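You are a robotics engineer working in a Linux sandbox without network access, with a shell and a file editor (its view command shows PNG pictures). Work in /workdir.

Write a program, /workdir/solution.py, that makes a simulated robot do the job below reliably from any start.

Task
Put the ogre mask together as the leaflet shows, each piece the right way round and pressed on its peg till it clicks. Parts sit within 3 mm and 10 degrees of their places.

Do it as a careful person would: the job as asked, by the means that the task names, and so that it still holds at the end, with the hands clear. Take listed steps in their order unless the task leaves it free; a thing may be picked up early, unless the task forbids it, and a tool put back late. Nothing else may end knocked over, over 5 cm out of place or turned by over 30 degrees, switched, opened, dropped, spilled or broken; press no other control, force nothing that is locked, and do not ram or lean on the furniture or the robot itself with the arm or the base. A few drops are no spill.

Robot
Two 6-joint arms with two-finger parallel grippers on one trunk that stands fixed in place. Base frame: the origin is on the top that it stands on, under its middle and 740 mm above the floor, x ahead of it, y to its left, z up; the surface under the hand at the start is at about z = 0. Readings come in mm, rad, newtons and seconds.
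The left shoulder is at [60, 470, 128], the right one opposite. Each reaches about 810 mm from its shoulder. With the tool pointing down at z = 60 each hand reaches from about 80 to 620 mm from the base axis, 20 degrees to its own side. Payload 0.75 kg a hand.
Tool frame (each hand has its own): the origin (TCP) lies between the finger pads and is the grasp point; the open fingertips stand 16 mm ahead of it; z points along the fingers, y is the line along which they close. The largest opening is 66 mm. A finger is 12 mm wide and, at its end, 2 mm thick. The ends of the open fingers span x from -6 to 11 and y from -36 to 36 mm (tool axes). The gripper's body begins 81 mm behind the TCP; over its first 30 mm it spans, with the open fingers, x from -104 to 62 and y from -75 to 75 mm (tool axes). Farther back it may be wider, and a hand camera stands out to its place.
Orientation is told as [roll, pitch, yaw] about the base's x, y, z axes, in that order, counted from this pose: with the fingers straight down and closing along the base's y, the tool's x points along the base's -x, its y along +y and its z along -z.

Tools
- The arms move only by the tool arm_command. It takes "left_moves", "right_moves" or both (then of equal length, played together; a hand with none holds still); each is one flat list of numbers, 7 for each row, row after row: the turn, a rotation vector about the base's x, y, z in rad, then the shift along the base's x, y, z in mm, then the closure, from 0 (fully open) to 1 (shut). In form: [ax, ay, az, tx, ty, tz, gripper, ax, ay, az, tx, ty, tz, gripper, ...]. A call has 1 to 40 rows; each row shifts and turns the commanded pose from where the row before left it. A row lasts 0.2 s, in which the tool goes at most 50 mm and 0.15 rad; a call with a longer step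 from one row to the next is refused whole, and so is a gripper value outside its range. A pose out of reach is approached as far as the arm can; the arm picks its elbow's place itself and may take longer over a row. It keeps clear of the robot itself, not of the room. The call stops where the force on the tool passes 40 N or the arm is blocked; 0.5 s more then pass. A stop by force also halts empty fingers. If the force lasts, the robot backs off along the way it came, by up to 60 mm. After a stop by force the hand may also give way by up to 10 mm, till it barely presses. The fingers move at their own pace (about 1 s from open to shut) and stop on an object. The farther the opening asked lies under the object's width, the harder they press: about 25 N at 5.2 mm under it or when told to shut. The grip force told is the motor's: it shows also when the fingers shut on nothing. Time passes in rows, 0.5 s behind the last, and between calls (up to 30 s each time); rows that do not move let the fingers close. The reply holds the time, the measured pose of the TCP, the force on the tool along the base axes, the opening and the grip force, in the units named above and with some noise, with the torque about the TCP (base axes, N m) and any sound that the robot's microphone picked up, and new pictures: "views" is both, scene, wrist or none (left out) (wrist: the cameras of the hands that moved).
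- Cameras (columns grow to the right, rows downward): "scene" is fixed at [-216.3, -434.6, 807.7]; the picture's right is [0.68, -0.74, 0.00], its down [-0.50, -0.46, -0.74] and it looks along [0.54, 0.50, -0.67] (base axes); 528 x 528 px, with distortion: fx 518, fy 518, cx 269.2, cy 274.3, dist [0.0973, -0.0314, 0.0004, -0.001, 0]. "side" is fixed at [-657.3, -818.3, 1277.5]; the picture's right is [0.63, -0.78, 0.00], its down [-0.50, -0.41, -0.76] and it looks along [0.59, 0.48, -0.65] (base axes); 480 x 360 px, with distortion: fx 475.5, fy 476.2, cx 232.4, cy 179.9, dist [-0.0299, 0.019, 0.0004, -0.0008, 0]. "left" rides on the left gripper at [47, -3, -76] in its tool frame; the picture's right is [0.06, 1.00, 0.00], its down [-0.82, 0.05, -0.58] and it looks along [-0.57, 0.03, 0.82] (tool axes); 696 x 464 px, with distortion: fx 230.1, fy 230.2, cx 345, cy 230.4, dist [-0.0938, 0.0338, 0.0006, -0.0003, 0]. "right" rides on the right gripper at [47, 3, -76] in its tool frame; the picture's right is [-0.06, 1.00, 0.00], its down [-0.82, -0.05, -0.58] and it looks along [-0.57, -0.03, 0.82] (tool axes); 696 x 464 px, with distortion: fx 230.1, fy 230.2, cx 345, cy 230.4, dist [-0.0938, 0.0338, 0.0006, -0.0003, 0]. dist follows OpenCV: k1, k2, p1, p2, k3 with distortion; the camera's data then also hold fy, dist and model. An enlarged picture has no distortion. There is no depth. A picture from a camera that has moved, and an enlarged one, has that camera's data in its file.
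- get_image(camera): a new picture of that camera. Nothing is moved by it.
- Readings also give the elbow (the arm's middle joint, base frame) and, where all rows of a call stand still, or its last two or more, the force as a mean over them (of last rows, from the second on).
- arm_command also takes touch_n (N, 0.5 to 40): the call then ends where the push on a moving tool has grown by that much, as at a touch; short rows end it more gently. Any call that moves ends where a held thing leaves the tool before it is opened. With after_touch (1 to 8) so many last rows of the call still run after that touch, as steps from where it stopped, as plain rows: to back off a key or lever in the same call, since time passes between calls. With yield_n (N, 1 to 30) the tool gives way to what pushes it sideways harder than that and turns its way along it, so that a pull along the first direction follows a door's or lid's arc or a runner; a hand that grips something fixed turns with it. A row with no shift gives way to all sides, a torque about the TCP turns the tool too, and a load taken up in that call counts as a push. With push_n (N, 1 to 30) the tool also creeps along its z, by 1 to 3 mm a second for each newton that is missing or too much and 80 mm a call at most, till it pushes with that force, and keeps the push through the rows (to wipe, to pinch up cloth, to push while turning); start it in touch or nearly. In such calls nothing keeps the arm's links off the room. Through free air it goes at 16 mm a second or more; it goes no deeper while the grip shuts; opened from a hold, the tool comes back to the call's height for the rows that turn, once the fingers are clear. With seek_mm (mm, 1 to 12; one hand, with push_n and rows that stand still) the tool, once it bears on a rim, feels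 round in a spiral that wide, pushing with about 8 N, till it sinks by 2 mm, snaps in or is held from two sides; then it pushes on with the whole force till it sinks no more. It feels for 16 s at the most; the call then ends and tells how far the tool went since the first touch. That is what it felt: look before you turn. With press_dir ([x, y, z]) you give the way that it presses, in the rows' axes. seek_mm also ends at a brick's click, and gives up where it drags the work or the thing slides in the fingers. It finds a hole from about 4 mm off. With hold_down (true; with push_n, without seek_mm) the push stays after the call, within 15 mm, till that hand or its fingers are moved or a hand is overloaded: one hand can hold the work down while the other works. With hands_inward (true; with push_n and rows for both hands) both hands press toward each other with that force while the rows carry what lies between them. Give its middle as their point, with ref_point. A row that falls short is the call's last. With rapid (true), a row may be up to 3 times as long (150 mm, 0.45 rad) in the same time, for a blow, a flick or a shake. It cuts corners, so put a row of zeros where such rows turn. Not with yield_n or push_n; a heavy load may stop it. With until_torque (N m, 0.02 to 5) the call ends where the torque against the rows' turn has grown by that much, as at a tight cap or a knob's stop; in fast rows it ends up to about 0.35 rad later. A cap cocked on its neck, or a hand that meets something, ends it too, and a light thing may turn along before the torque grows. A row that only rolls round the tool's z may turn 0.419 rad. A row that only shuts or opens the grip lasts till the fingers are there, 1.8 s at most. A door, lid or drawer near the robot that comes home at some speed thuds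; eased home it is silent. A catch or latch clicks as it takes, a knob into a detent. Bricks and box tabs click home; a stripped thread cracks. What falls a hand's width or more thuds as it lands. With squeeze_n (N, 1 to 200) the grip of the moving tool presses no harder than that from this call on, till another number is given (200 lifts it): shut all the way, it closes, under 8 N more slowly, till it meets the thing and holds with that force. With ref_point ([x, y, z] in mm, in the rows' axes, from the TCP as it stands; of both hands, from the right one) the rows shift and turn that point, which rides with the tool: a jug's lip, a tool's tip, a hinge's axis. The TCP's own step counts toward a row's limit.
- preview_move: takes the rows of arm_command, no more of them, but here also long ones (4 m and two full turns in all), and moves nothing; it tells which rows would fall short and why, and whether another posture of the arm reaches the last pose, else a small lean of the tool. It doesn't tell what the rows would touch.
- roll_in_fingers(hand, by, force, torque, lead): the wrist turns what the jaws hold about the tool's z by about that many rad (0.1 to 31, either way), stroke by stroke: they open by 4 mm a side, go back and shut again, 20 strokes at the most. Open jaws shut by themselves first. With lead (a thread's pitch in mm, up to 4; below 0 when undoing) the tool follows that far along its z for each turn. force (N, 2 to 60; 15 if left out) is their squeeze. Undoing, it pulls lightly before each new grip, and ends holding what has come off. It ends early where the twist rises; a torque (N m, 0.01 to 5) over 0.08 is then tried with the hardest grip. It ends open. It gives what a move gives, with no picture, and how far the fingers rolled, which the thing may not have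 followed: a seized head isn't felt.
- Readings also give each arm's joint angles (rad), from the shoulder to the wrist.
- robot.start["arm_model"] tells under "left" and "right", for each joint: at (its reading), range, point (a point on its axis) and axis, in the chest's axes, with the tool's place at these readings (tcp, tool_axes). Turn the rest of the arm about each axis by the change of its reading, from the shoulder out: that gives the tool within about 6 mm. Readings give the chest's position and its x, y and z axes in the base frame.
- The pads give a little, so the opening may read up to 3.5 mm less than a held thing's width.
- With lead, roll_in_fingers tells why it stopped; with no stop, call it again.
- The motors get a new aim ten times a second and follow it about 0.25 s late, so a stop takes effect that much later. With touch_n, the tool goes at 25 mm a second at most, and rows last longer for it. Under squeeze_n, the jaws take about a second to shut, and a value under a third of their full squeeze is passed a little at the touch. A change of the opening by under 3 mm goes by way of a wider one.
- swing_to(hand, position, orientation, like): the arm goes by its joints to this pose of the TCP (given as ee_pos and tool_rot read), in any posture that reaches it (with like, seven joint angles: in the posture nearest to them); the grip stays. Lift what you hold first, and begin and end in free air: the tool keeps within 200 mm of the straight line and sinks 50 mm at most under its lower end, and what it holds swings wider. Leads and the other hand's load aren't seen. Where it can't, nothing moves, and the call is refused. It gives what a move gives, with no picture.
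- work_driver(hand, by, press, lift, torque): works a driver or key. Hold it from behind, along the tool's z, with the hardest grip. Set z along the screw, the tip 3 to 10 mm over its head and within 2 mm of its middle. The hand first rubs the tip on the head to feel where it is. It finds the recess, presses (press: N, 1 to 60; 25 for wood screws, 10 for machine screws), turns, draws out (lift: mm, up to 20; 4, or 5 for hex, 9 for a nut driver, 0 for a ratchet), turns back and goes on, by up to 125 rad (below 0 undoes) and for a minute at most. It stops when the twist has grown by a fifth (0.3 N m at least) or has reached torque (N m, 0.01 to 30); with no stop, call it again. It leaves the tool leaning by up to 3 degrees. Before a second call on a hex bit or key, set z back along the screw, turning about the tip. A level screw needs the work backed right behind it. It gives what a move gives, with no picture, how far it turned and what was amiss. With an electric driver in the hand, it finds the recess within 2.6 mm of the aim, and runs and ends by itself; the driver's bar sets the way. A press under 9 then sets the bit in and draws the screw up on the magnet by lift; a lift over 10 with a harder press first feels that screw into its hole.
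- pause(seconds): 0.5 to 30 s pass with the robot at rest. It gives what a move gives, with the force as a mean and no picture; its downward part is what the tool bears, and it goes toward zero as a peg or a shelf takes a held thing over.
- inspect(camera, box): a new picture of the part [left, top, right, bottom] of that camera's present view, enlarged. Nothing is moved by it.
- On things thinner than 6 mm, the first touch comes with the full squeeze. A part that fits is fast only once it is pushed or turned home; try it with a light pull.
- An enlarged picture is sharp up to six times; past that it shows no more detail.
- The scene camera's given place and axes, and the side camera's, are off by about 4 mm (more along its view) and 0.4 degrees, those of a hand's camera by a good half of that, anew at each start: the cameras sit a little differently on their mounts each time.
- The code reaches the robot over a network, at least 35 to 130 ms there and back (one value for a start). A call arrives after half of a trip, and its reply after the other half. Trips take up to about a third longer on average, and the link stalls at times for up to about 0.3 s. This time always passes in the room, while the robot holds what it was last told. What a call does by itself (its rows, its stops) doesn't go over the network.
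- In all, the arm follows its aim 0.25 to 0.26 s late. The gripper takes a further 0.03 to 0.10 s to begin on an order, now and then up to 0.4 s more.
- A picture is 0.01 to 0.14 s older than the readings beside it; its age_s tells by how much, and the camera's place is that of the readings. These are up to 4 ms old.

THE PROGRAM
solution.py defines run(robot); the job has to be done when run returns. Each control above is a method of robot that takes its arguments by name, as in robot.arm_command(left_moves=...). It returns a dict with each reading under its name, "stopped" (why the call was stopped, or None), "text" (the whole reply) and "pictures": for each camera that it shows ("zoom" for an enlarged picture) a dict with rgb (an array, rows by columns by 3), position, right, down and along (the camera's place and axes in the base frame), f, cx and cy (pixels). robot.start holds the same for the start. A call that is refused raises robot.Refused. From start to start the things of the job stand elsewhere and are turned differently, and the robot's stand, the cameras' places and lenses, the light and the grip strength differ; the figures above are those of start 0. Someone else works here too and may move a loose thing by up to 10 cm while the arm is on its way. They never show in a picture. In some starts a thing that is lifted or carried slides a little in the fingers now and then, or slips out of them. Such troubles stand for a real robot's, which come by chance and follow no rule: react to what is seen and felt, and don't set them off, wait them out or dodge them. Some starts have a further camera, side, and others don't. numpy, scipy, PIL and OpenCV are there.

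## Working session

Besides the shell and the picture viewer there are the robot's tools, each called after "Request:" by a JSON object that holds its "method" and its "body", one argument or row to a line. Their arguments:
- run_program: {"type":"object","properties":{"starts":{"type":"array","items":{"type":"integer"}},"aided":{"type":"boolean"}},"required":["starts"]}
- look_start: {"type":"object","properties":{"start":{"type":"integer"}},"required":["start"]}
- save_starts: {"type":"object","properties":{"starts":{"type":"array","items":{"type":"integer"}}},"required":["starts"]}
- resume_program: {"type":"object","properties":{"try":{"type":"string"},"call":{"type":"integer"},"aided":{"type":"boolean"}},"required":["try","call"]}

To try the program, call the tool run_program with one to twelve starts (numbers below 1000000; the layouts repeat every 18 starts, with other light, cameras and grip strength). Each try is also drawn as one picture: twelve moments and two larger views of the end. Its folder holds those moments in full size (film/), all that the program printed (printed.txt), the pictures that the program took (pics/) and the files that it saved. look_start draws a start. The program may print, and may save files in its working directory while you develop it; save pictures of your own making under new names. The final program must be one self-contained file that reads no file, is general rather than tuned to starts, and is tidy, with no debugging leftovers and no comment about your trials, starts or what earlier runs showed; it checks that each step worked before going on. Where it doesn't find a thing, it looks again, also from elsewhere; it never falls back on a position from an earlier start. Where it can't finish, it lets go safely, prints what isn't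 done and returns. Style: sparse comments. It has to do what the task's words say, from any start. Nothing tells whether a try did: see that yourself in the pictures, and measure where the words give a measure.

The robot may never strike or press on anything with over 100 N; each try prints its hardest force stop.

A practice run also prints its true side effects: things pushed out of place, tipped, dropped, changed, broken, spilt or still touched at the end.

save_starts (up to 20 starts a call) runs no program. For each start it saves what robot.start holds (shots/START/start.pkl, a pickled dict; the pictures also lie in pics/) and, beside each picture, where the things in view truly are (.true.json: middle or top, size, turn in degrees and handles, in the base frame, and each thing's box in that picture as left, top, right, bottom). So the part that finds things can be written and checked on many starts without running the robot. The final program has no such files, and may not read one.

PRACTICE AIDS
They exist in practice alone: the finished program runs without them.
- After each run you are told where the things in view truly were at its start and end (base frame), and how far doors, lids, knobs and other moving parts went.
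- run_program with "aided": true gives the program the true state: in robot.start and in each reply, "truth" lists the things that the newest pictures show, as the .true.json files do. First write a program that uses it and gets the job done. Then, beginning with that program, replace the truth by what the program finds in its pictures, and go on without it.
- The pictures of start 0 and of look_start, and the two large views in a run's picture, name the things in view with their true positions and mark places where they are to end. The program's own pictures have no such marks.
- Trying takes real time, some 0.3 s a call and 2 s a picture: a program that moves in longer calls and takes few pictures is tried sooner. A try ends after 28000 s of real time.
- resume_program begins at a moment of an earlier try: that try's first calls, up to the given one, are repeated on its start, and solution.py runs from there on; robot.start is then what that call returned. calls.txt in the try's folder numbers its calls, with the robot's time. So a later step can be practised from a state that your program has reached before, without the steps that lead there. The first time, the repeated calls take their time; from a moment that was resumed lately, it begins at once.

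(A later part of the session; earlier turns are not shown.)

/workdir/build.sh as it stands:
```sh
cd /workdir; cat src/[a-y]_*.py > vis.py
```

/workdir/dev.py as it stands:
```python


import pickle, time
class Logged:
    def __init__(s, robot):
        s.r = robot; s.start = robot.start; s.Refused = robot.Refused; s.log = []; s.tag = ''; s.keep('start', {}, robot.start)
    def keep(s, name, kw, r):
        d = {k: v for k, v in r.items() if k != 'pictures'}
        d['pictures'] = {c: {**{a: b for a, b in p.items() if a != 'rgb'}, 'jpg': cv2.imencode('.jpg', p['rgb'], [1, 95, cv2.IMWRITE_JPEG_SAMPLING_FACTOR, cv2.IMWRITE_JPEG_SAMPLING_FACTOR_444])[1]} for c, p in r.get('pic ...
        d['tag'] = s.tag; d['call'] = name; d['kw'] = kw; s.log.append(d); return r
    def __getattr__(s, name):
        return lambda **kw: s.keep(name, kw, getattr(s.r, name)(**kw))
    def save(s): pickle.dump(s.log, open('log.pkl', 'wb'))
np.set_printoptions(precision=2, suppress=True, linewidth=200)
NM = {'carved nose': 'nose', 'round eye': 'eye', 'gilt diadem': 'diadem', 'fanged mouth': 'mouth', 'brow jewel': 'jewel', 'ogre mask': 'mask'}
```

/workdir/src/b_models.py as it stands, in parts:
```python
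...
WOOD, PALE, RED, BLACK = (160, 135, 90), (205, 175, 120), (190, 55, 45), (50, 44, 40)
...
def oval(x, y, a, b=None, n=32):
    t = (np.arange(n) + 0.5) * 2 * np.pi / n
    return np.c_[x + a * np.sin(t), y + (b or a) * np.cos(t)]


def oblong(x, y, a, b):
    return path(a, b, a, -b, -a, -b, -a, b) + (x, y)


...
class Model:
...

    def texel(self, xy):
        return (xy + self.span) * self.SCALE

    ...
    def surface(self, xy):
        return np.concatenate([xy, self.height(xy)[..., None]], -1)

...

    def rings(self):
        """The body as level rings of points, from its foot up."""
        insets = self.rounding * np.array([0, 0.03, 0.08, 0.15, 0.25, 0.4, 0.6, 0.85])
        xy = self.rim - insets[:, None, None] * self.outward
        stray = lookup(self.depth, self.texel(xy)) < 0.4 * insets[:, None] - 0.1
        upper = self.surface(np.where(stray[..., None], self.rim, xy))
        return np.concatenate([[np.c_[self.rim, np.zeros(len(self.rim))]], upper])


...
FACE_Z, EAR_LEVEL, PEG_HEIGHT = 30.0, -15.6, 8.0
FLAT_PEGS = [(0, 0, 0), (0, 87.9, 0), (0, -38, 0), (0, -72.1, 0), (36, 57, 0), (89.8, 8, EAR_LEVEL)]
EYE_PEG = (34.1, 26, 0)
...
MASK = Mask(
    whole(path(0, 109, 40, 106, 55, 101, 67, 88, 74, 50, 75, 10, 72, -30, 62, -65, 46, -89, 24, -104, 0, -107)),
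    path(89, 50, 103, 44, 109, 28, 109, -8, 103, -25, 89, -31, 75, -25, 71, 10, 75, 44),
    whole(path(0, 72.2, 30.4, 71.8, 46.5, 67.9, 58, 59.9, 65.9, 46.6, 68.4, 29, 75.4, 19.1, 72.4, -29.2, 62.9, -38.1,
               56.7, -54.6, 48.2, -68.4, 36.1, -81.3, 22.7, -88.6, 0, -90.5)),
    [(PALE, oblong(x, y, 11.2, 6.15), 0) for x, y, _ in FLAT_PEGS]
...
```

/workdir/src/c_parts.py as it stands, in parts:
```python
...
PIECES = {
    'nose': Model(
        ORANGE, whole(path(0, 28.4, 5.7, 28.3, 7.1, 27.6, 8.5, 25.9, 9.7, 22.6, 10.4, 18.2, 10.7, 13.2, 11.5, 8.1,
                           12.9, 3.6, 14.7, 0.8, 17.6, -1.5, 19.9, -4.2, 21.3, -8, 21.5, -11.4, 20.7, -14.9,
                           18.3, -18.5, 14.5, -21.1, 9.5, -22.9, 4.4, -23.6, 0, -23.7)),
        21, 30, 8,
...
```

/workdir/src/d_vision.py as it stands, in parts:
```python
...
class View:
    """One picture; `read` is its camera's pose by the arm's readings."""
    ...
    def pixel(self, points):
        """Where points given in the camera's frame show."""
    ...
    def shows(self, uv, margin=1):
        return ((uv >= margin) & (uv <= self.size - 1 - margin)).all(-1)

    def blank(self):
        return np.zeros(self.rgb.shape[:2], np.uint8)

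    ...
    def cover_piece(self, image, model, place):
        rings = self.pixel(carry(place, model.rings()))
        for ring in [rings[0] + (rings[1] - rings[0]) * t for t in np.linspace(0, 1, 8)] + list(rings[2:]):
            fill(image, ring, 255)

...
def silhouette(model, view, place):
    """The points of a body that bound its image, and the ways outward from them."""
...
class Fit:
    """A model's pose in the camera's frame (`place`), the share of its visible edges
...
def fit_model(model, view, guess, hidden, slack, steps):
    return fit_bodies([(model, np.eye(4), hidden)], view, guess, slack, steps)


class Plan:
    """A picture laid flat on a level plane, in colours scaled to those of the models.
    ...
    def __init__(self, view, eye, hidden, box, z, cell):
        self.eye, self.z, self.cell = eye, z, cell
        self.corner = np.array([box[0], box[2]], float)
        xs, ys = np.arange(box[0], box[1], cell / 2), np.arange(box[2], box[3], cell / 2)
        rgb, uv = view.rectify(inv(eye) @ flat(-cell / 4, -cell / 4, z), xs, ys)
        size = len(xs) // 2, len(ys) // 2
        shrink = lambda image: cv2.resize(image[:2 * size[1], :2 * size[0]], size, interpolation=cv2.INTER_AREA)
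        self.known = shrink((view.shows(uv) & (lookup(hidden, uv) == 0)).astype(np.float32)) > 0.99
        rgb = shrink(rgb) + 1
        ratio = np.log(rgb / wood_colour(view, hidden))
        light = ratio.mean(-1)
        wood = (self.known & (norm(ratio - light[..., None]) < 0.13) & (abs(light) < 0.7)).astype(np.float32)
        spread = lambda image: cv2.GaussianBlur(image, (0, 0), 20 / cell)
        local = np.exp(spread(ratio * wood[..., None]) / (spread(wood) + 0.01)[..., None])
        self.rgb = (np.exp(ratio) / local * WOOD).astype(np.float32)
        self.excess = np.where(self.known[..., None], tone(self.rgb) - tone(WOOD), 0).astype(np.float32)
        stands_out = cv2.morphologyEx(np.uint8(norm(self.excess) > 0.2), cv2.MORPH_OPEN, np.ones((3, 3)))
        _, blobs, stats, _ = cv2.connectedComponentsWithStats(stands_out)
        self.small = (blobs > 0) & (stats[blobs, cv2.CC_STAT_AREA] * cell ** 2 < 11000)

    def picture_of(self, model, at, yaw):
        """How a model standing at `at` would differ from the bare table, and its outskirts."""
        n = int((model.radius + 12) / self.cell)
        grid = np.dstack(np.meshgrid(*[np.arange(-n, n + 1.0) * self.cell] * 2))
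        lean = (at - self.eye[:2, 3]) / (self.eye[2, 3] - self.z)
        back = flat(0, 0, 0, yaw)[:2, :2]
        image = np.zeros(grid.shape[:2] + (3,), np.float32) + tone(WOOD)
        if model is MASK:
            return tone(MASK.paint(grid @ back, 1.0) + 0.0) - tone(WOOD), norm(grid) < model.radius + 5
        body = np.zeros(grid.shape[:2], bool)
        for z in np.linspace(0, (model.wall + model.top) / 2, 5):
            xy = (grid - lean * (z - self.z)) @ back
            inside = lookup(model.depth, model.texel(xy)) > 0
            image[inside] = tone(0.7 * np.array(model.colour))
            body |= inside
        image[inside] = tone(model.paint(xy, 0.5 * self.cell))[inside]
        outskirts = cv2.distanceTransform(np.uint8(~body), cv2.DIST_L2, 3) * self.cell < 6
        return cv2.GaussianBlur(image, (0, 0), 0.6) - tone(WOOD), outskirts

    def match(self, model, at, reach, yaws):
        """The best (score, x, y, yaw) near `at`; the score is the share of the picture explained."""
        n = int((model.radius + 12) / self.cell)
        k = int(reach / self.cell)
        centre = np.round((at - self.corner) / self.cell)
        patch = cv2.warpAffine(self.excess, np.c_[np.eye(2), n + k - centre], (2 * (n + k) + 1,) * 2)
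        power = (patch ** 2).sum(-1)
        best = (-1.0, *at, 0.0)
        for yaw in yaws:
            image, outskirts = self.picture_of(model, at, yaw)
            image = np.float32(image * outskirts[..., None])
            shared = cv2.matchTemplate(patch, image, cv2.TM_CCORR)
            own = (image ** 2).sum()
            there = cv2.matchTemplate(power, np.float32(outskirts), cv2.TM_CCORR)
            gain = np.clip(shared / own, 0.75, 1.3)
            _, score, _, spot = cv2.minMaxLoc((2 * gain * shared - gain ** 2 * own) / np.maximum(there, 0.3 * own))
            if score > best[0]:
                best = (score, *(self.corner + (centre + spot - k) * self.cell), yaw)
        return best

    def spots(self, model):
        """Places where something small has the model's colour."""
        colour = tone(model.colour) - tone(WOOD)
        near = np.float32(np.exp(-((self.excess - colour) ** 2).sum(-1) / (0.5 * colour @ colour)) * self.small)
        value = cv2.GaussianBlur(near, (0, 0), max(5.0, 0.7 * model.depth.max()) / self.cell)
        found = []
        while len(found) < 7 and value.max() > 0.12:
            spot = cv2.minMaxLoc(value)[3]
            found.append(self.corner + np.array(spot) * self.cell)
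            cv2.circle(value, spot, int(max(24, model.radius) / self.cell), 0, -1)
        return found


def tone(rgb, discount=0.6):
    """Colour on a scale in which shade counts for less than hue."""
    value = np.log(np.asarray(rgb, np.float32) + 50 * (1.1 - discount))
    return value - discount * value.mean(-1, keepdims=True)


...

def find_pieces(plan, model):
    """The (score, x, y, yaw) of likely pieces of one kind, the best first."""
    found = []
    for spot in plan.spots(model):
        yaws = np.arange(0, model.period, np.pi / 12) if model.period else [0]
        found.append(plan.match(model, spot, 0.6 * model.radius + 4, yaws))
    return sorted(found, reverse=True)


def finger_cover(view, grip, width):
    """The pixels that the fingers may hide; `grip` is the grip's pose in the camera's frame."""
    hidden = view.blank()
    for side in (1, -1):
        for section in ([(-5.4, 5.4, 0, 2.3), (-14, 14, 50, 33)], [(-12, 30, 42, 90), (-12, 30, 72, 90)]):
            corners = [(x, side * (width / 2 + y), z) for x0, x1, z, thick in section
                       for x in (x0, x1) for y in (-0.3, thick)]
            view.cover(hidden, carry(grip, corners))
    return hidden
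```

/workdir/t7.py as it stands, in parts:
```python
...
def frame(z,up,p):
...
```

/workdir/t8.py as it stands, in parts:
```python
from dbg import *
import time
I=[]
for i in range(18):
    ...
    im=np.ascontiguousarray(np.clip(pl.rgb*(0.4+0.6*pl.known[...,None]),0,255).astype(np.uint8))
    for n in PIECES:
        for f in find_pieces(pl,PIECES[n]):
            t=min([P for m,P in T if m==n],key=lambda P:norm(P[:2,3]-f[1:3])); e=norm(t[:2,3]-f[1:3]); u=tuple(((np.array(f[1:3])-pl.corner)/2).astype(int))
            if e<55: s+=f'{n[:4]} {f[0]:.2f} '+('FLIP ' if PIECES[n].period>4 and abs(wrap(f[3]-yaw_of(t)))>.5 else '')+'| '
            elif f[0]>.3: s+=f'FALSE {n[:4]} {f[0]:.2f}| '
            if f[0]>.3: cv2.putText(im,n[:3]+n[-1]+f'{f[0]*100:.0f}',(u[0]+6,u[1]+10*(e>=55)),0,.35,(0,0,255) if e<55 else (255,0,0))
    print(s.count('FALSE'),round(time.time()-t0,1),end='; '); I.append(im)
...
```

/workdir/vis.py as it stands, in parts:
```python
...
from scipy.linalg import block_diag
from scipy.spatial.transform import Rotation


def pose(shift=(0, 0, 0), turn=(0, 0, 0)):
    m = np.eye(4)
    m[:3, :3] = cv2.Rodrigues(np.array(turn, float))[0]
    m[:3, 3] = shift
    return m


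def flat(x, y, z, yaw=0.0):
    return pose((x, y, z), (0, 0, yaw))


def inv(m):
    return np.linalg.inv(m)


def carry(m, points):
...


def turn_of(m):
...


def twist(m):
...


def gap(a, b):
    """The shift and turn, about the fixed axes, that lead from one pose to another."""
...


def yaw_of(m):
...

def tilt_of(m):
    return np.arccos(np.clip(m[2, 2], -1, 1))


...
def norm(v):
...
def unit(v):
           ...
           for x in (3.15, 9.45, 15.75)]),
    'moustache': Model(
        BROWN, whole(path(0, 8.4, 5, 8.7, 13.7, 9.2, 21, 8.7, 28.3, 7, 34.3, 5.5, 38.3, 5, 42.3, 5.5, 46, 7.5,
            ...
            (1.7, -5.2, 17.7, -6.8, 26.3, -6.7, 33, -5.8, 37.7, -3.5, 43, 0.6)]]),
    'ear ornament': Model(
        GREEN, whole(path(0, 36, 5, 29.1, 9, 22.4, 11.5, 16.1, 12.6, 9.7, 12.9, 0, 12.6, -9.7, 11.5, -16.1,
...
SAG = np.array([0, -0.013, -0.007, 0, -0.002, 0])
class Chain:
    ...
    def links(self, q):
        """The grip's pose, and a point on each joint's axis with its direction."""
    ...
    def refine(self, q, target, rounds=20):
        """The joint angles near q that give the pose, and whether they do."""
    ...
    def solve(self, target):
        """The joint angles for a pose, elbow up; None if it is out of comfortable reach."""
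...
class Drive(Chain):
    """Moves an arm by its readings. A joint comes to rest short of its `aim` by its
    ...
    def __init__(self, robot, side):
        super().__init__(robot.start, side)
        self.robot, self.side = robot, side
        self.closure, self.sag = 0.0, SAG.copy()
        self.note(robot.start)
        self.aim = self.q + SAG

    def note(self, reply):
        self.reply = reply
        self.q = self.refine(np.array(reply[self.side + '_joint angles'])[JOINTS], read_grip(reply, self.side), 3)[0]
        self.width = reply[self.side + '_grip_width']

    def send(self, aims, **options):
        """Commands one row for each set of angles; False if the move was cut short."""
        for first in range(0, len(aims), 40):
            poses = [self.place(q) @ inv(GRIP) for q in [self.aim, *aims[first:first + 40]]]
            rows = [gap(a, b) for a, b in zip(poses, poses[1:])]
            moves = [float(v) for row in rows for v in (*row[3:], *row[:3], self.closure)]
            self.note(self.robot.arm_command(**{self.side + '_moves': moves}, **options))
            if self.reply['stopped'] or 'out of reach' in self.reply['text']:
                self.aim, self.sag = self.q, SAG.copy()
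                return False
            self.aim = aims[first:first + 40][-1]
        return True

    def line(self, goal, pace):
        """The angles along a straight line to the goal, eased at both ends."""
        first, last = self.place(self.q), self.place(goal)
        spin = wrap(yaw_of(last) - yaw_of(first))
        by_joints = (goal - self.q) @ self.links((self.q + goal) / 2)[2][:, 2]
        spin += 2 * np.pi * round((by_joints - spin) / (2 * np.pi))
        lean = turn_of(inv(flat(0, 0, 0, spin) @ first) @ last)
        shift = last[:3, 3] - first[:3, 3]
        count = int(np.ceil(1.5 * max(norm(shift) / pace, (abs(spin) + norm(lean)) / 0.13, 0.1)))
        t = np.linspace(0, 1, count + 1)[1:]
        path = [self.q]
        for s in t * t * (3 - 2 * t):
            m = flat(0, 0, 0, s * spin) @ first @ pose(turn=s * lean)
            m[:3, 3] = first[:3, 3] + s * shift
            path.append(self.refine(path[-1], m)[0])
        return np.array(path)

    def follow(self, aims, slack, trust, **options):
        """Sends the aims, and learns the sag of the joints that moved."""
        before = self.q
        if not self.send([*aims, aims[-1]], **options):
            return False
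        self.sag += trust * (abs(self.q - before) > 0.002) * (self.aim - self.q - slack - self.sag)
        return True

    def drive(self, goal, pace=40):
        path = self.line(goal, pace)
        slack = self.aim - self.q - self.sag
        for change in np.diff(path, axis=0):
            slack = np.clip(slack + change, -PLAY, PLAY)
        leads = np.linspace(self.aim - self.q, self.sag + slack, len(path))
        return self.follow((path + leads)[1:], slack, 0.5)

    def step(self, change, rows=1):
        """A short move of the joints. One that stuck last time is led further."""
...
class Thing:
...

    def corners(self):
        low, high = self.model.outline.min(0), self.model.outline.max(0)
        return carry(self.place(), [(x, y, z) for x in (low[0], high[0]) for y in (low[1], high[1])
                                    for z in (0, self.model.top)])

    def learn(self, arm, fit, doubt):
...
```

View /workdir/v/a.png

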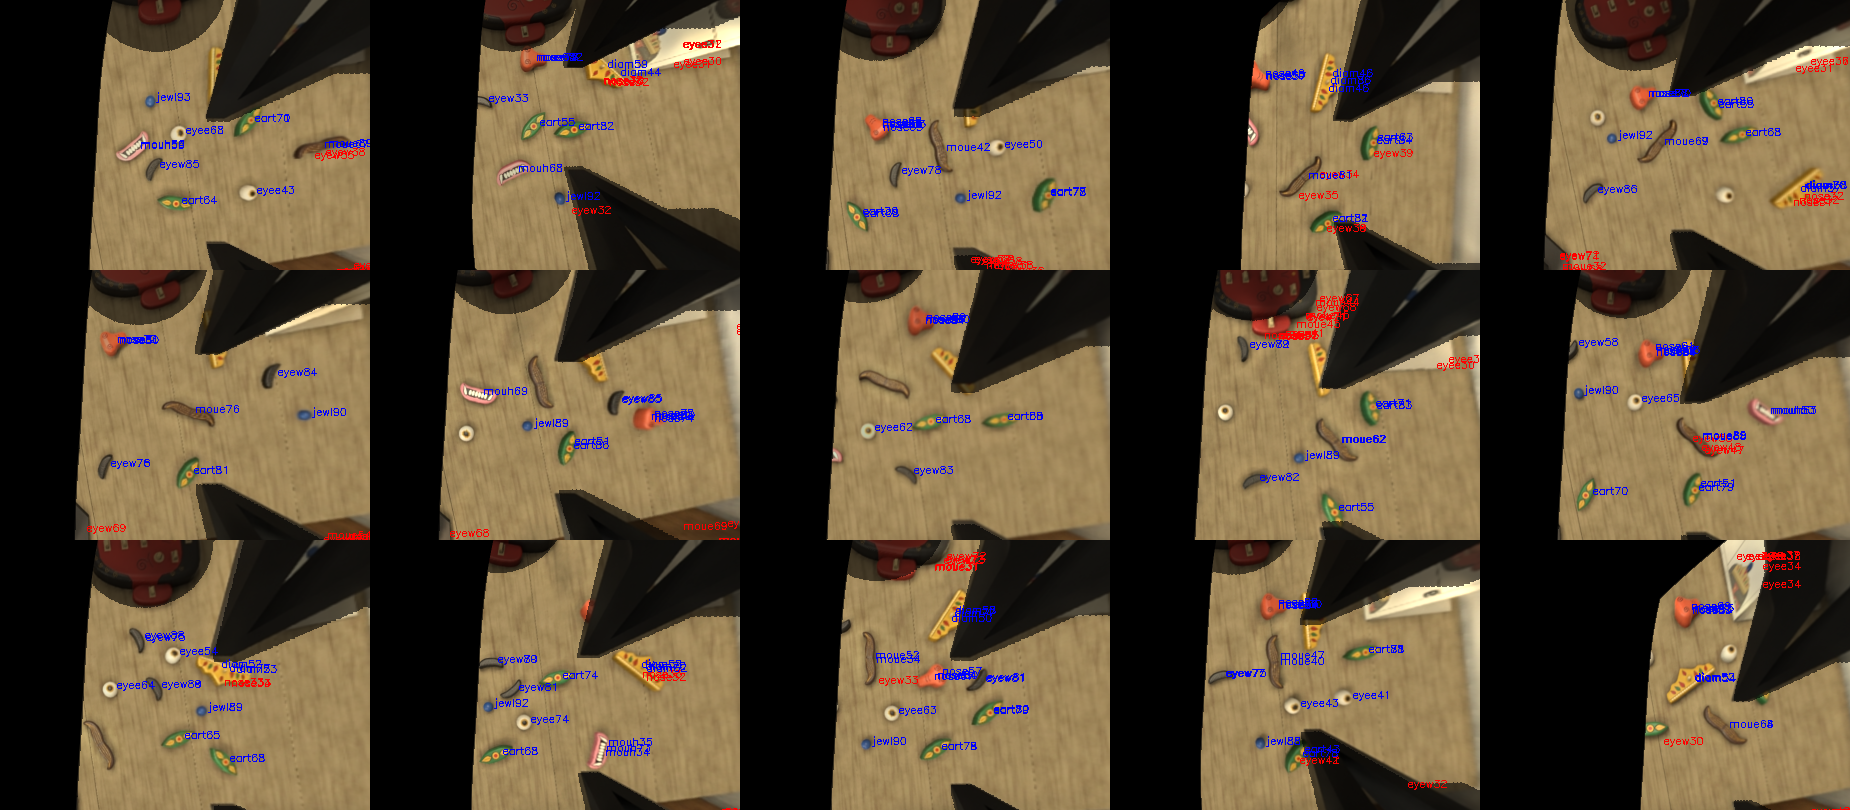

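```bash
cd /workdir && python3 - <<'E'
s=open('src/d_vision.py').read()
a=s.index("        stands_out = "); b=s.index("\n    def picture_of")
s=s[:a]+s[b:]
a=s.index("    def spots(self"); b=s.index("def tone(")
s=s[:a]+'''    def blobs(self):
        """The (middle, reach, colours) of each small thing that stands out from the table."""
        stands_out = cv2.GaussianBlur(norm(self.excess), (0, 0), 2.5 / self.cell) > 0.15
        count, labels, stats, middles = cv2.connectedComponentsWithStats(np.uint8(stands_out))
        return [(self.corner + middles[i] * self.cell, stats[i, 2:4].max() * self.cell / 2, self.excess[labels == i])
                for i in range(1, count) if 200 < stats[i, 4] * self.cell ** 2 < 11000]

    def identify(self, middle, reach, colours):
        """The (score, x, y, yaw, name) of the pieces that a blob may be, the best first."""
        def likeness(name):
            own = tone(PIECES[name].colour) - tone(WOOD)
            return np.exp(-((colours - own) ** 2).sum(-1) / (0.5 * own @ own)).sum()

        names = {'eye', *sorted(PIECES, key=likeness)[-2:]}
        return sorted([(*self.match(PIECES[name], middle, max(14, reach - 10), PIECES[name].yaws(np.pi / 12)), name)
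                       for name in names], reverse=True)


'''+s[b:]
a=s.index("def find_pieces("); b=s.index("def finger_cover(")
s=s[:a]+s[b:]
open('src/d_vision.py','w').write(s)
s=open('src/b_models.py').read()
s=s.replace("    def texel(self, xy):","    def yaws(self, step):\n        return np.arange(0, self.period - 1e-6, step) if self.period else np.zeros(1)\n\n    def texel(self, xy):")
open('src/b_models.py','w').write(s)
s=open('t8.py').read()
s=s.replace("""    for n in PIECES:
        for f in find_pieces(pl,PIECES[n]):
""","""    for b in pl.blobs():
        for f in pl.identify(*b)[:1]:
            n=f[4]
""").replace("if f[0]>.3: cv2","if 1: cv2")
open('t8.py','w').write(s)
E
bash build.sh; python3 t8.py
```

```text
1 11.3; 0 5.3; 1 9.4; 0 4.7; 2 10.5; 2 11.6; 3 18.3; 1 10.7; 3 6.9; 1 7.8; 0 6.7; 1 6.1; 1 6.7; 1 6.7; 2 4.5; 0 5.4; 2 6.2; 0 5.5; 
```

View /workdir/v/a.png

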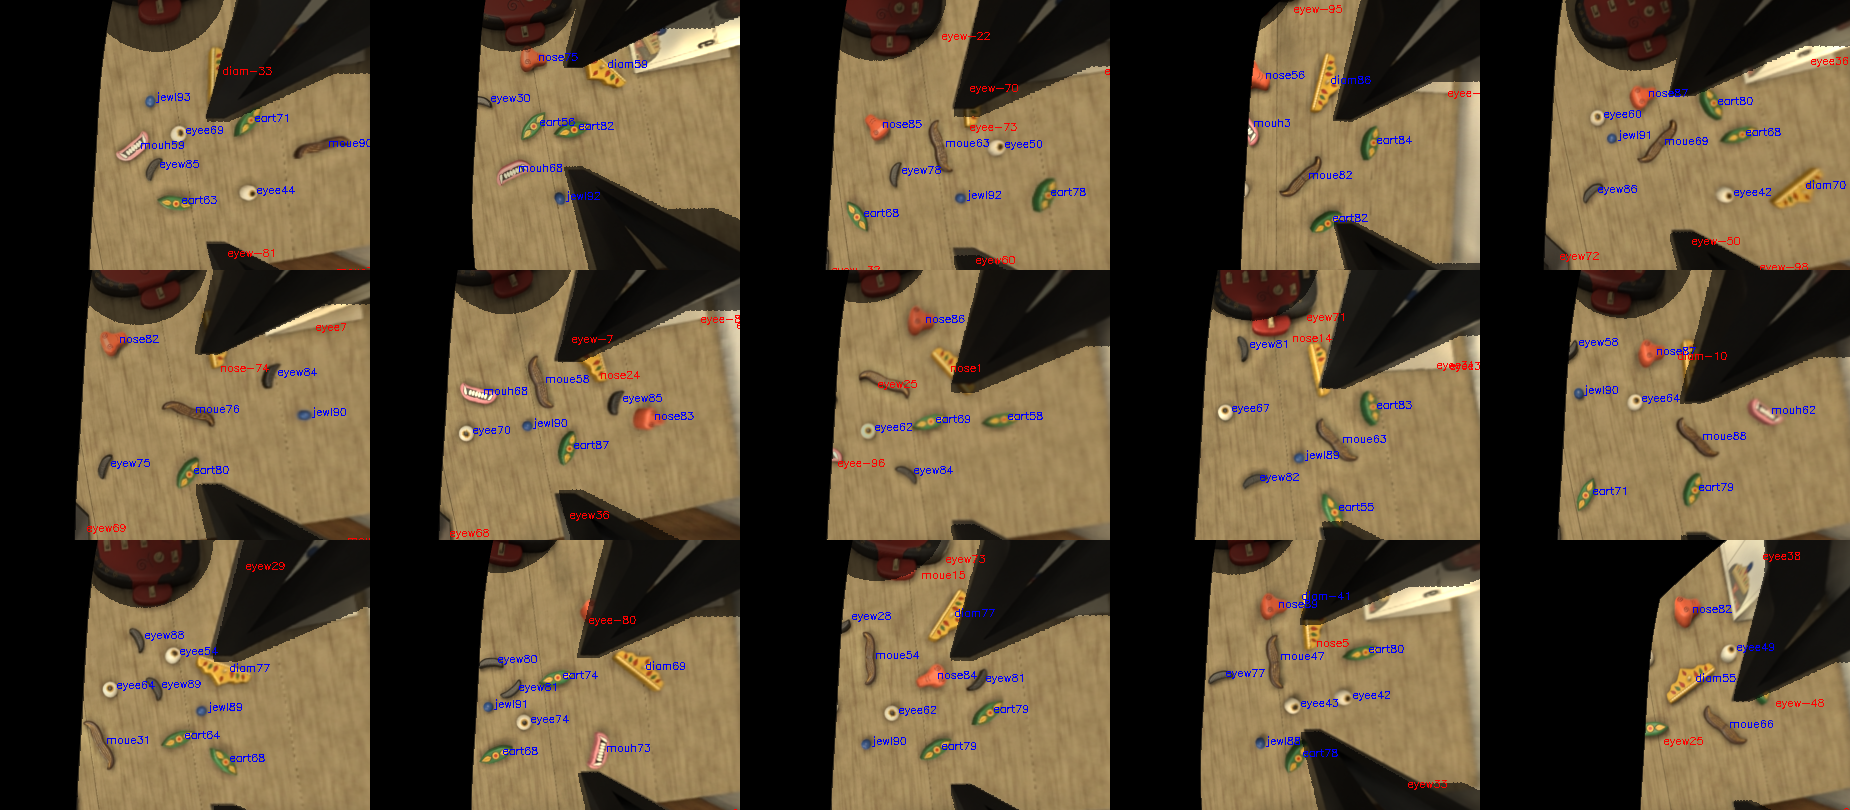

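```bash
cd /workdir && python3 - <<'E'
s=open('src/a_head.py').read()
s=s.replace("from scipy.spatial.transform","from scipy.spatial import cKDTree\nfrom scipy.spatial.transform")
s=s.replace("def inv(m):","def lifted(m, height):\n    return pose((0, 0, height)) @ m\n\n\ndef inv(m):")
s=s.replace("def tilt_of(m):\n    return np.arccos(np.clip(m[2, 2], -1, 1))","def lean_of(m):\n    \"\"\"What is left of a pose's turn without its yaw.\"\"\"\n    return turn_of(m @ flat(0, 0, 0, -yaw_of(m)))")
s=s.replace('''import Rotation

''','''import Rotation


class Setback(Exception):
    """A step didn't work out and has to be begun again."""


def check(condition, trouble):
    if not condition:
        raise Setback(trouble)

''')
open('src/a_head.py','w').write(s)

s=open('src/d_vision.py').read()
a=s.index("    def match(self"); b=s.index("    def blobs(self")
s=s[:a]+'''    def match(self, model, at, reach, yaws):
        """The best (score, x, y, yaw) near `at`; the score is the share of the picture explained."""
        n = int((model.radius + 12) / self.cell)
        k = int(reach / self.cell)
        centre = np.round((at - self.corner) / self.cell)
        patch = cv2.warpAffine(self.excess, np.c_[np.eye(2), n + k - centre], (2 * (n + k) + 1,) * 2)
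        power = (patch ** 2).sum(-1)

        def trial(yaw):
            image, outskirts = self.picture_of(model, at, yaw)
            image = np.float32(image * outskirts[..., None])
            shared = cv2.matchTemplate(patch, image, cv2.TM_CCORR)
            own = (image ** 2).sum()
            there = cv2.matchTemplate(power, np.float32(outskirts), cv2.TM_CCORR)
            gain = np.clip(shared / own, 0.6, 1.3)
            _, score, _, spot = cv2.minMaxLoc((2 * gain * shared - gain ** 2 * own) / np.maximum(there, 0.3 * own))
            return (score, *(self.corner + (centre + spot - k) * self.cell), yaw)

        best = max(map(trial, yaws))
        if len(yaws) > 1:
            best = max(best, *(trial(best[3] + (yaws[1] - yaws[0]) * part) for part in (-0.35, 0.35)))
        return best

'''+s[b:]
a=s.index("        names = {'eye'"); b=s.index("def tone(")
s=s[:a]+'''        found = []
        for name in {'eye', *sorted(PIECES, key=likeness)[-2:]}:
            model = PIECES[name]
            for turn in np.arange(0, model.period - 0.1, np.pi) if model.period else [0]:
                yaws = turn + np.arange(12 if model.period else 1) * np.pi / 12
                found.append((*self.match(model, middle, max(14, reach - 10), yaws), name))
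        return sorted(found, reverse=True)


'''+s[b:]
s+='''

def peg_cover(view, mask):
    """The pixels behind the pegs; `mask` is the mask's pose in the camera's frame."""
    hidden = view.blank()
    for peg, foot in [(peg, oblong(0, 0, 7.1, 3.5)) for peg in FLAT_PEGS] + [(EYE_PEG, oval(0, 0, 5.2, n=12))]:
        solid = np.vstack([np.c_[foot * size, np.full(len(foot), z)] for size, z in ((1, 0), (0.8, PEG_HEIGHT))])
        for side in (1, -1):
            view.cover(hidden, carry(mask, (solid + peg) * (side, 1, 1)))
    return hidden


def widen(image, pixels):
    return cv2.dilate(image, np.ones((2 * pixels + 1,) * 2, np.uint8))
'''
s=s.replace("    return hidden\n\n\n\ndef peg","    return hidden\n\n\ndef peg")
open('src/d_vision.py','w').write(s)
s=open('src/b_models.py').read()
s=s.replace("    def yaws(self, step):\n        return np.arange(0, self.period - 1e-6, step) if self.period else np.zeros(1)\n\n","")
s=s.replace("    def rings(self):","""    def corners(self):
        low, high = self.outline.min(0), self.outline.max(0)
        return np.array([(x, y, z) for x in (low[0], high[0]) for y in (low[1], high[1]) for z in (0, self.top)])

    def rings(self):""")
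open('src/b_models.py','w').write(s)

s=open('src/e_arm.py').read()
s=s.replace("""        lean = turn_of(inv(flat(0, 0, 0, spin) @ first) @ last)
        shift =""","""        lean = lean_of(last) - lean_of(first)
        shift =""")
s=s.replace("""            m = flat(0, 0, 0, s * spin) @ first @ pose(turn=s * lean)
            m[:3, 3] = first[:3, 3] + s * shift
""","""            m = pose(first[:3, 3] + s * shift, lean_of(first) + s * lean) @ flat(0, 0, 0, yaw_of(first) + s * spin)
""")
s=s.replace("self.closure, self.sag = 0.0, SAG.copy()","self.closure, self.sag, self.clicks = 0.0, SAG.copy(), 0")
s=s.replace("        self.width = reply[self.side + '_grip_width']\n","        self.width = reply[self.side + '_grip_width']\n        self.load = reply[self.side + '_ft_force'][2]\n        self.clicks += any(word in str(reply.get('heard')) for word in ('snap', 'click'))\n")
s=s.replace("    def note(self, reply):\n        self.reply = reply\n","    def note(self, reply):\n")
s=s.replace("""; False if the move was cut short.\"\"\"""",""".\"\"\"""")
s=s.replace("""            self.note(self.robot.arm_command(**{self.side + '_moves': moves}, **options))
            if self.reply['stopped'] or 'out of reach' in self.reply['text']:
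                self.aim, self.sag = self.q, SAG.copy()
                return False
            self.aim = aims[first:first + 40][-1]
        return True
""","""            reply = self.robot.arm_command(**{self.side + '_moves': moves})
            self.note(reply)
            if reply['stopped'] or 'out of reach' in reply['text']:
                self.aim, self.sag = self.q, SAG.copy()
                raise Setback(reply['stopped'] or 'the arm fell short')
            self.aim = aims[first:first + 40][-1]
""").replace("def send(self, aims, **options)","def send(self, aims)").replace("def follow(self, aims, slack, trust, **options)","def follow(self, aims, slack, trust)")
s=s.replace("""        if not self.send([*aims, aims[-1]], **options):
            return False
""","""        self.send([*aims, aims[-1]])
""").replace("slack - self.sag)\n        return True\n","slack - self.sag)\n").replace("return self.follow(","self.follow(")
open('src/e_arm.py','w').write(s)
E
cat > src/f_belief.py <<'E'


class Belief:
    """A Kalman filter over the arms' errors and the places of the things."""

    def __init__(self):
        self.x, self.cov = np.zeros(0), np.zeros((0, 0))

    def add(self, values, spread):
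        self.x = np.r_[self.x, values]
        self.cov = block_diag(self.cov, np.diag(np.square(spread)))
        return np.arange(len(self.x) - len(values), len(self.x))

    def loosen(self, slots, spread, keep=1.0):
        self.x[slots] *= keep
        self.cov[slots] *= keep
        self.cov[:, slots] *= keep
        self.cov[slots, slots] += np.square(spread)

    def linear(self, function, slots):
        """A function of the state: its value and its slope."""
        value = function(self.x)
        slope = np.zeros((len(value), len(self.x)))
        for slot in slots:
            x = self.x.copy()
            x[slot] += 1e-4
            slope[:, slot] = (function(x) - value) / 1e-4
        return value, slope

    def update(self, misfit, slots, firmness, doubt):
        """Draws `misfit` toward zero, unless it is too large to believe. `doubt` is the
        covariance of what the measurement's own firmness leaves out."""
        eye, before = np.eye(len(doubt)), self.x
        for _ in range(2):
            value, slope = self.linear(misfit, slots)
            value = value + slope @ (before - self.x)
            weight = np.linalg.solve(eye + firmness @ (doubt + slope @ self.cov @ slope.T), firmness)
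            gain = self.cov @ slope.T @ weight
            self.x = before - gain @ value
        if value @ weight @ value > 36:
            self.x = before
            return False
        self.cov = self.cov - gain @ slope @ self.cov
        self.cov = (self.cov + self.cov.T) / 2
        return True


class Thing:
    """Something that lies level, at a place that the belief holds."""

    def __init__(self, belief, name, place, spread):
        self.belief, self.name, self.z = belief, name, place[2, 3]
        self.model = PIECES.get(name, MASK)
        self.slots = belief.add([*place[:2, 3], yaw_of(place)], [spread, spread, spread / 60])

    def place(self, x=None):
        x, y, yaw = (self.belief.x if x is None else x)[self.slots]
        return flat(x, y, self.z, yaw)

    def unsettle(self, spread):
        self.belief.loosen(self.slots, [spread, spread, spread / 100])

    def learn(self, arm, fit):
        """Takes in a fit. One that disagrees with the belief means that the thing has moved."""
        ray = np.r_[inv(fit.place)[:3, 3], 0, 0, 0]
        if self.model is MASK:
            doubt = np.diag(np.square([0.3, 0.3, 0.4, 0.003, 0.003, 0.0015])) + np.outer(ray, ray) * 0.002 ** 2
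        else:
            doubt = np.diag(np.square([0.5, 0.5, 1, 0.05, 0.05, 0.02])) + np.outer(ray, ray) * 0.015 ** 2
        misfit = lambda x: twist(inv(arm.eye(x) @ fit.place) @ self.place(x))
        for _ in range(2):
            if self.belief.update(misfit, np.r_[arm.slots, self.slots], fit.firmness, doubt):
                return True
            self.unsettle(60)
        return False
E
cat > src/g_hand.py <<'E'


JOINT_ERROR = np.radians([1, 0.7, 0.7, 3.5, 3.5, 3])
BASE_ERROR = np.array([8.0, 8.0, 2.0])
MOUNT_ERROR = np.array([1.5, 1.5, 1.5, 0.004, 0.004, 0.004])
LOCAL_ERROR = np.array([0.8, 0.8, 0.8, 0.003, 0.003, 0.003])
STIFFNESS = np.array([200, 500, 420, 40, 70, 20]) * 1000.0
FINGER_SHAPE = np.array([(0, y * side, z) for side in (1, -1) for y, z in ((25, 5), (55, 50))], float)
HAND_SHAPE = np.array([(x, y * side, z) for z in (95, 128) for side in (1, -1) for x, y in (
    (22, 75), (-22, 75), (0, 45), (-62, 22), (-35, 22), (60, 22), (106, 15))], float)
HOVER = 60


def clearance(points):
    """How far points are from the robot's pole and bases, the leaflet and the room's sides."""
    x, y, z = np.moveaxis(points, -1, 0)
    pole = np.hypot(x + 0.35 * np.maximum(z - 70, 0), y) - np.interp(z, [35, 100], [47, 24])
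    bases = np.maximum(np.hypot(x - 60, abs(y) - 470) - np.interp(z, [25, 60], [115, 70]), z - 190)
    leaflet = np.max([0.88 * (505 + 0.16 * y + 0.53 * z - x), y - 105, z - 275], 0)
    sides = np.minimum(770 - x, np.maximum(200 - x, 555 - y))
    return np.min([pole, bases, leaflet, sides], 0)


class Arm(Drive):
    """An arm whose true pose is estimated. Its errors are offsets of the joints and of its
    base, the seat of its camera, and a small rest that changes as it moves."""

    def __init__(self, robot, side, belief):
        self.belief = belief
        self.slots = belief.add(np.zeros(21), np.r_[JOINT_ERROR, BASE_ERROR, MOUNT_ERROR, LOCAL_ERROR])
        self.q = np.zeros(6)
        super().__init__(robot, side)
        self.lens = View(robot.start['pictures'][side])
        self.mount = inv(self.place(self.q)) @ self.lens.read
        self.knows_fingers = self.parked = False
        self.held, self.hold = None, np.eye(4)

    def note(self, reply):
        before = self.q
        super().note(reply)
        keep = np.exp(-norm(self.q - before) / 0.6 - 0.01)
        self.belief.loosen(self.slots[15:], LOCAL_ERROR * np.sqrt(1 - keep ** 2), keep)

    def errors(self, x=None):
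        return (self.belief.x if x is None else x)[self.slots]

    def grip(self, x=None):
        e = self.errors(x)
        m = self.place(self.q + e[:6])
        return pose(m[:3, 3] + e[6:9] + e[15:18], e[18:]) @ pose(-m[:3, 3]) @ m

    def camera(self, x=None):
        """The camera's pose in the grip's frame."""
        e = self.errors(x)
        return self.mount @ pose(e[9:12], e[12:15])

    def eye(self, x=None):
        return self.grip(x) @ self.camera(x)

    def angles(self, target):
        """The readings at which the grip would truly be at a pose, or None."""
        e = self.errors()
        q = self.solve(pose(target[:3, 3] - e[6:9] - e[15:18], -e[18:]) @ pose(-target[:3, 3]) @ target)
        return None if q is None else q - e[:6]

    def effort(self, target, rise=HOVER + 12):
        """How awkward a pose is; infinite if the arm can't take it and rise from it."""
        if self.angles(lifted(target, rise)) is None:
            return np.inf
        q = self.angles(target)
        if q is None:
            return np.inf
        shape = np.vstack([FINGER_SHAPE, HAND_SHAPE])
        room = min(clearance(carry(target, shape)).min(), clearance(carry(self.place(q), shape)).min() + 5,
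                   carry(target, HAND_SHAPE)[:, 2].min() - 25)
        if room < 0:
            return np.inf
        roll = abs(q[5])
        return 0.3 * roll + 4 * max(0, roll - 2.6) + 3 * norm(lean_of(target)) + (max(0, 30 - room) / 12) ** 2

    def go(self, target, pace=40):
        q = self.angles(target)
        check(q is not None, 'a place is out of reach')
        self.drive(q, pace)

    def rise(self, target, height):
        """The angles for a pose that is raised to a height, or as far toward it as the arm reaches."""
        for lift in np.linspace(max(0, height - target[2, 3]), 0, 8):
            q = self.angles(lifted(target, lift))
            if q is not None:
                return q
        return None

    def in_the_open(self, q):
        """The angles that bring the hand far enough from the pole and the leaflet to turn."""
        m = start = self.place(q)
        for _ in range(8):
            if clearance(carry(m, (0, 0, 100))) > 125:
                break
            m = pose(np.r_[20 * unit((300, 100) - m[:2, 3]), 0]) @ m
        if m is start:
            return q
        moved, found = self.refine(q, m)
        return np.r_[moved[:5], q[5]] if found else q

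    def travel(self, target, height):
        """Goes up, across with the fingertips at least at that height, and down to a pose."""
        self.parked = False
        goal, up = self.angles(target), self.rise(self.grip(), height)
        check(goal is not None, 'a place is out of reach')
        up = self.q if up is None or abs(up[5] - self.q[5]) > 1 else up
        over = self.rise(target, height)
        route = [up, over]
        if abs(over[5] - up[5]) > 0.6:
            route = [up, self.in_the_open(up), self.in_the_open(over), over]
        for q in route + [goal]:
            if abs(q - self.q).max() > 0.015:
                self.drive(q, 30 if self.held else 45)

    def slope(self, point):
        """How a point of the room that rides with the grip shifts and turns with each joint."""
        _, points, axes = self.links(self.q + self.errors()[:6])
        return np.hstack([np.cross(axes, point - points), axes])

    def correct(self, error, point, fine):
        """Takes out a small error at a point. The stickier joints stay still where they can,
        at the price of a slight lean."""
        weights = np.array([1, 1, 1, 15, 15, 60])
        slope, free = self.slope(point) * weights, np.ones(6, bool)
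        least = {1: 0.04 if fine else 0.01, 0: 0.015 if fine else 0.005, 2: 0.002, 3: 0.0012, 4: 0.0012, 5: 0.005}
        change = np.linalg.solve(slope.T, error * weights)
        for joint, limit in least.items():
            if abs(change[joint]) < limit:
                free[joint], change[joint] = False, 0
                change[free] = np.linalg.lstsq(slope[free].T, error * weights, rcond=None)[0]
        self.step(change, 1 + int(max(norm(error[:3]) / 5, norm(error[3:]) / 0.08)))

    def descend(self, target, within, level=1.0):
        """Comes down in short steps till the grip, or what it holds, is at a pose or touches
        something. Gives the height that is left."""
        free = self.load
        for _ in range(30):
            now = self.grip() @ self.hold
            error = gap(now, target)
            height, off = -error[2], norm(error[:2])
            if abs(height) < level and off < within and abs(error[5]) < 0.015 * max(1, within):
                break
            if abs(height) < level or (height > 0 and off > 2 * within + 0.4 * height):
                error[2] = 0
            elif height > 3:
                error[2] = -max(0.6 * height, 3)
            self.correct(error, now[:3, 3], abs(height) < 8)
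            sunk = now[2, 3] - (self.grip() @ self.hold)[2, 3]
            if error[2] < 0 and sunk > -0.7 * error[2]:
                free = self.load
            elif error[2] < 0 and self.load > free + 8:
                self.relax()
                return height - sunk
            within *= 1.02
        return height

    def bear_down(self, force):
        """Adds about so many newtons straight down at the grip, or at what it holds."""
        aim = self.aim - force * self.slope((self.grip() @ self.hold)[:3, 3])[:, 2] / STIFFNESS
        self.send([aim, aim])

    def relax(self):
        self.step(np.zeros(6))

    def set_width(self, width):
        closure = float(np.clip(1 - width / 66, 0, 1))
        if abs(closure - self.closure) > 0.01:
            self.closure = closure
            self.send([self.aim])

    def let_go(self, width):
        self.held, self.hold = None, np.eye(4)
        self.set_width(width)

    def picture(self, points=None, margin=0):
        """A picture, enlarged to these points of the room if some are given."""
        if points is None:
            view = View(self.robot.get_image(camera=self.side)['pictures'][self.side])
        else:
            seen = carry(inv(self.eye()), points)
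            uv = np.clip(self.lens.pixel(seen), 0, self.lens.size)
            low, high = uv.min(0), uv.max(0)
            half = (high - low) / 2 + margin * self.lens.f / max(seen[:, 2].mean(), 30)
            half = self.lens.size / 2 * np.clip((2 * half / self.lens.size).max(), 1 / 6, 1)
            centre = np.clip((low + high) / 2, half, self.lens.size - half)
            box = [int(v) for v in np.r_[centre - half, centre + half]]
            view = View(self.robot.inspect(camera=self.side, box=box)['pictures']['zoom'])
        self.q = self.refine(self.q, view.read @ inv(self.mount), 3)[0]
        return view

    def cover(self, view):
        """The pixels that the fingers and what they hold may hide."""
        hidden = finger_cover(view, inv(self.camera()), self.width)
        if self.held:
            view.cover_piece(hidden, PIECES[self.held], inv(self.camera()) @ self.hold)
        return widen(hidden, 2)

    def find_fingers(self):
        """Learns the camera's seat from the open fingertips."""
        view = self.picture(carry(self.grip(), [(0, -48, 10), (0, 48, 10)]))
        fit = fit_model(self.width, view, inv(self.camera()), view.blank(), [4, 4, 4, 1e-3, 1e-3, 1e-3],
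                        [(1.2, 5), (0.6, 4), (0.3, 3)])
        self.knows_fingers = fit.share > 0.7 and self.belief.update(
            lambda x: (self.camera(x) @ fit.place)[:3, 3], self.slots, fit.firmness[:3, :3], 0.04 * np.eye(3))

    def see_held(self, view=None):
        """Finds how the piece sits in the fingers; it may have slid or swung."""
        check(self.width > 6, 'the piece is not in the fingers')
        model = PIECES[self.held]
        view = view or self.picture(carry(self.grip() @ self.hold, model.corners()), 8)
        hidden = finger_cover(view, inv(self.camera()), self.width)

        def trial(slide):
            fit = fit_bodies([(model, slide @ self.hold, hidden)], view, inv(self.camera()),
                             [3, 1, 1.5, 0.01, 0.05, 0.05], [(0.8, 5), (0.5, 4), (0.3, 3)])
            return fit.share, self.camera() @ fit.place @ slide @ self.hold

        share, hold = trial(np.eye(4))
        if share < 0.62:
            slides = [pose((x, 0, z), (0, swing, 0)) for x in (-8, -4, 0, 4, 8) for z in (-3, 0)
                      for swing in (-0.25, 0, 0.25)]
            share, hold = max(map(trial, slides), key=lambda result: result[0])
        check(share > 0.45, 'the piece sits oddly in the fingers')
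        self.hold = hold
E
cat > src/h_job.py <<'E'


# ---------------------------------------------------------------- the job

# The leaflet's order, with each socket's place on the mask.
STEPS = [('nose', (0, 0, 0)), ('eye', (34.1, 26, 0)), ('eye', (-34.1, 26, 0)), ('diadem', (0, 87.9, 0)),
         ('eyebrow', (36, 57, 0)), ('eyebrow', (-36, 57, 0)), ('mouth', (0, -72.1, 0)), ('moustache', (0, -38, 0)),
         ('ear ornament', (89.8, 8, EAR_LEVEL)), ('ear ornament', (-89.8, 8, EAR_LEVEL)), ('jewel', (0, 90.9, 15))]

# Each piece's width, and the (x, y, z, yaw) at which the fingertips hold it so that they
# clear the pieces that are on the mask by then.
GRASPS = {'nose': (52, [(0, 2.3, 6, 0)]), 'eye': (30, [(0, 0, 3.5, 0)]), 'diadem': (45, [(0, 9.4, 5.5, 0)]),
          'eyebrow': (15.6, [(0, 1.7, 6.5, 0)]), 'mouth': (26.5, [(0, -1.5, 6, 0)]),
          'moustache': (20.5, [(26, -2.1, 7, -0.05), (-26, -2.1, 7, 0.05)]),
          'ear ornament': (25.8, [(0, 0, 12, np.pi / 2)]), 'jewel': (20, [(0, 0, 3, 0)])}

PARKING = {'left': flat(270, 350, 230, -0.5), 'right': flat(300, -350, 200, 0.4)}
TABLE = (0, 760, -340, 480)

# Where the cameras look over the table: (arm, x, y, distance, yaw).
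STATIONS = [('left', 340, 170, 360, -1.57), ('left', 340, 20, 360, -1.57), ('left', 360, 320, 360, -1.57),
            ('left', 160, 190, 300, -0.3), ('left', 560, 240, 300, 0), ('right', 170, -70, 300, 0.3),
            ('right', 420, -60, 300, 0.3), ('left', 360, 230, 300, 0), ('right', 280, -250, 300, 1.57),
            ('right', 250, 60, 300, 1.57), ('left', 200, 330, 280, -2.2), ('left', 560, 380, 280, -0.8)]

FINE = [(1.1, 5), (0.7, 4), (0.45, 3)]


class Scene:
    """What is known of the mask and the pieces, and the ways of looking at them."""

    def __init__(self, robot):
        self.belief = Belief()
        self.arms = {side: Arm(robot, side, self.belief) for side in PARKING}
        self.mask, self.loose, self.mounted = None, [], []

    def travel(self, arm, target):
        """Moves a hand over everything on the table, once the other one is out of the way."""
        for other in self.arms.values():
            if other is not arm:
                self.park(other)
        way = np.linspace(arm.grip()[:2, 3], target[:2, 3], 20)
        over_mask = self.mask is None or norm(way - self.mask.place()[:2, 3]).min() < 150
        arm.travel(target, (75 if over_mask else 45) - arm.hold[2, 3])

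    def park(self, arm):
        if not arm.parked:
            arm.travel(PARKING[arm.side], 110)
            arm.parked = True

    def look_at(self, arm, point, distance, yaw):
        """Brings a point into the part of the camera's view that the fingers leave free."""
        def aimed(turn, pitch):
            m = flat(*point, yaw + turn) @ pose(turn=(0, pitch, 0)) @ pose((44.6 - 0.2 * distance, 0, distance - 92))
            return arm.effort(m, 0) + 3 * abs(turn), m

        effort, target = min((aimed(turn, pitch) for turn in (0, -0.4, 0.4, -0.9, 0.9)
                              for pitch in (0, -0.25, -0.5, -0.7)), key=lambda option: option[0])
        if effort < np.inf:
            self.travel(arm, target)
        return effort < np.inf

    def cover_mounted(self, view, mask, but=None):
        hidden = view.blank()
        for entry in self.mounted:
            if entry is not but:
                view.cover_piece(hidden, PIECES[entry[0]], mask @ entry[1])
        return widen(hidden, 2)

    def fit_mask(self, view, guess, hidden, slack, steps):
        """Fits the mask together with the pieces that are on it."""
        bodies = [(MASK, np.eye(4), hidden | peg_cover(view, guess) | self.cover_mounted(view, guess))]
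        bodies += [(PIECES[entry[0]], entry[1], hidden | self.cover_mounted(view, guess, entry))
                   for entry in self.mounted]
        return fit_bodies(bodies, view, guess, slack, steps)

    def search_mask(self, arm, view):
        """Finds the mask anywhere in a picture."""
        hidden = arm.cover(view)
        plan = Plan(view, arm.eye(), hidden, (-50, 620, -420, 280), FACE_Z, 4.0)
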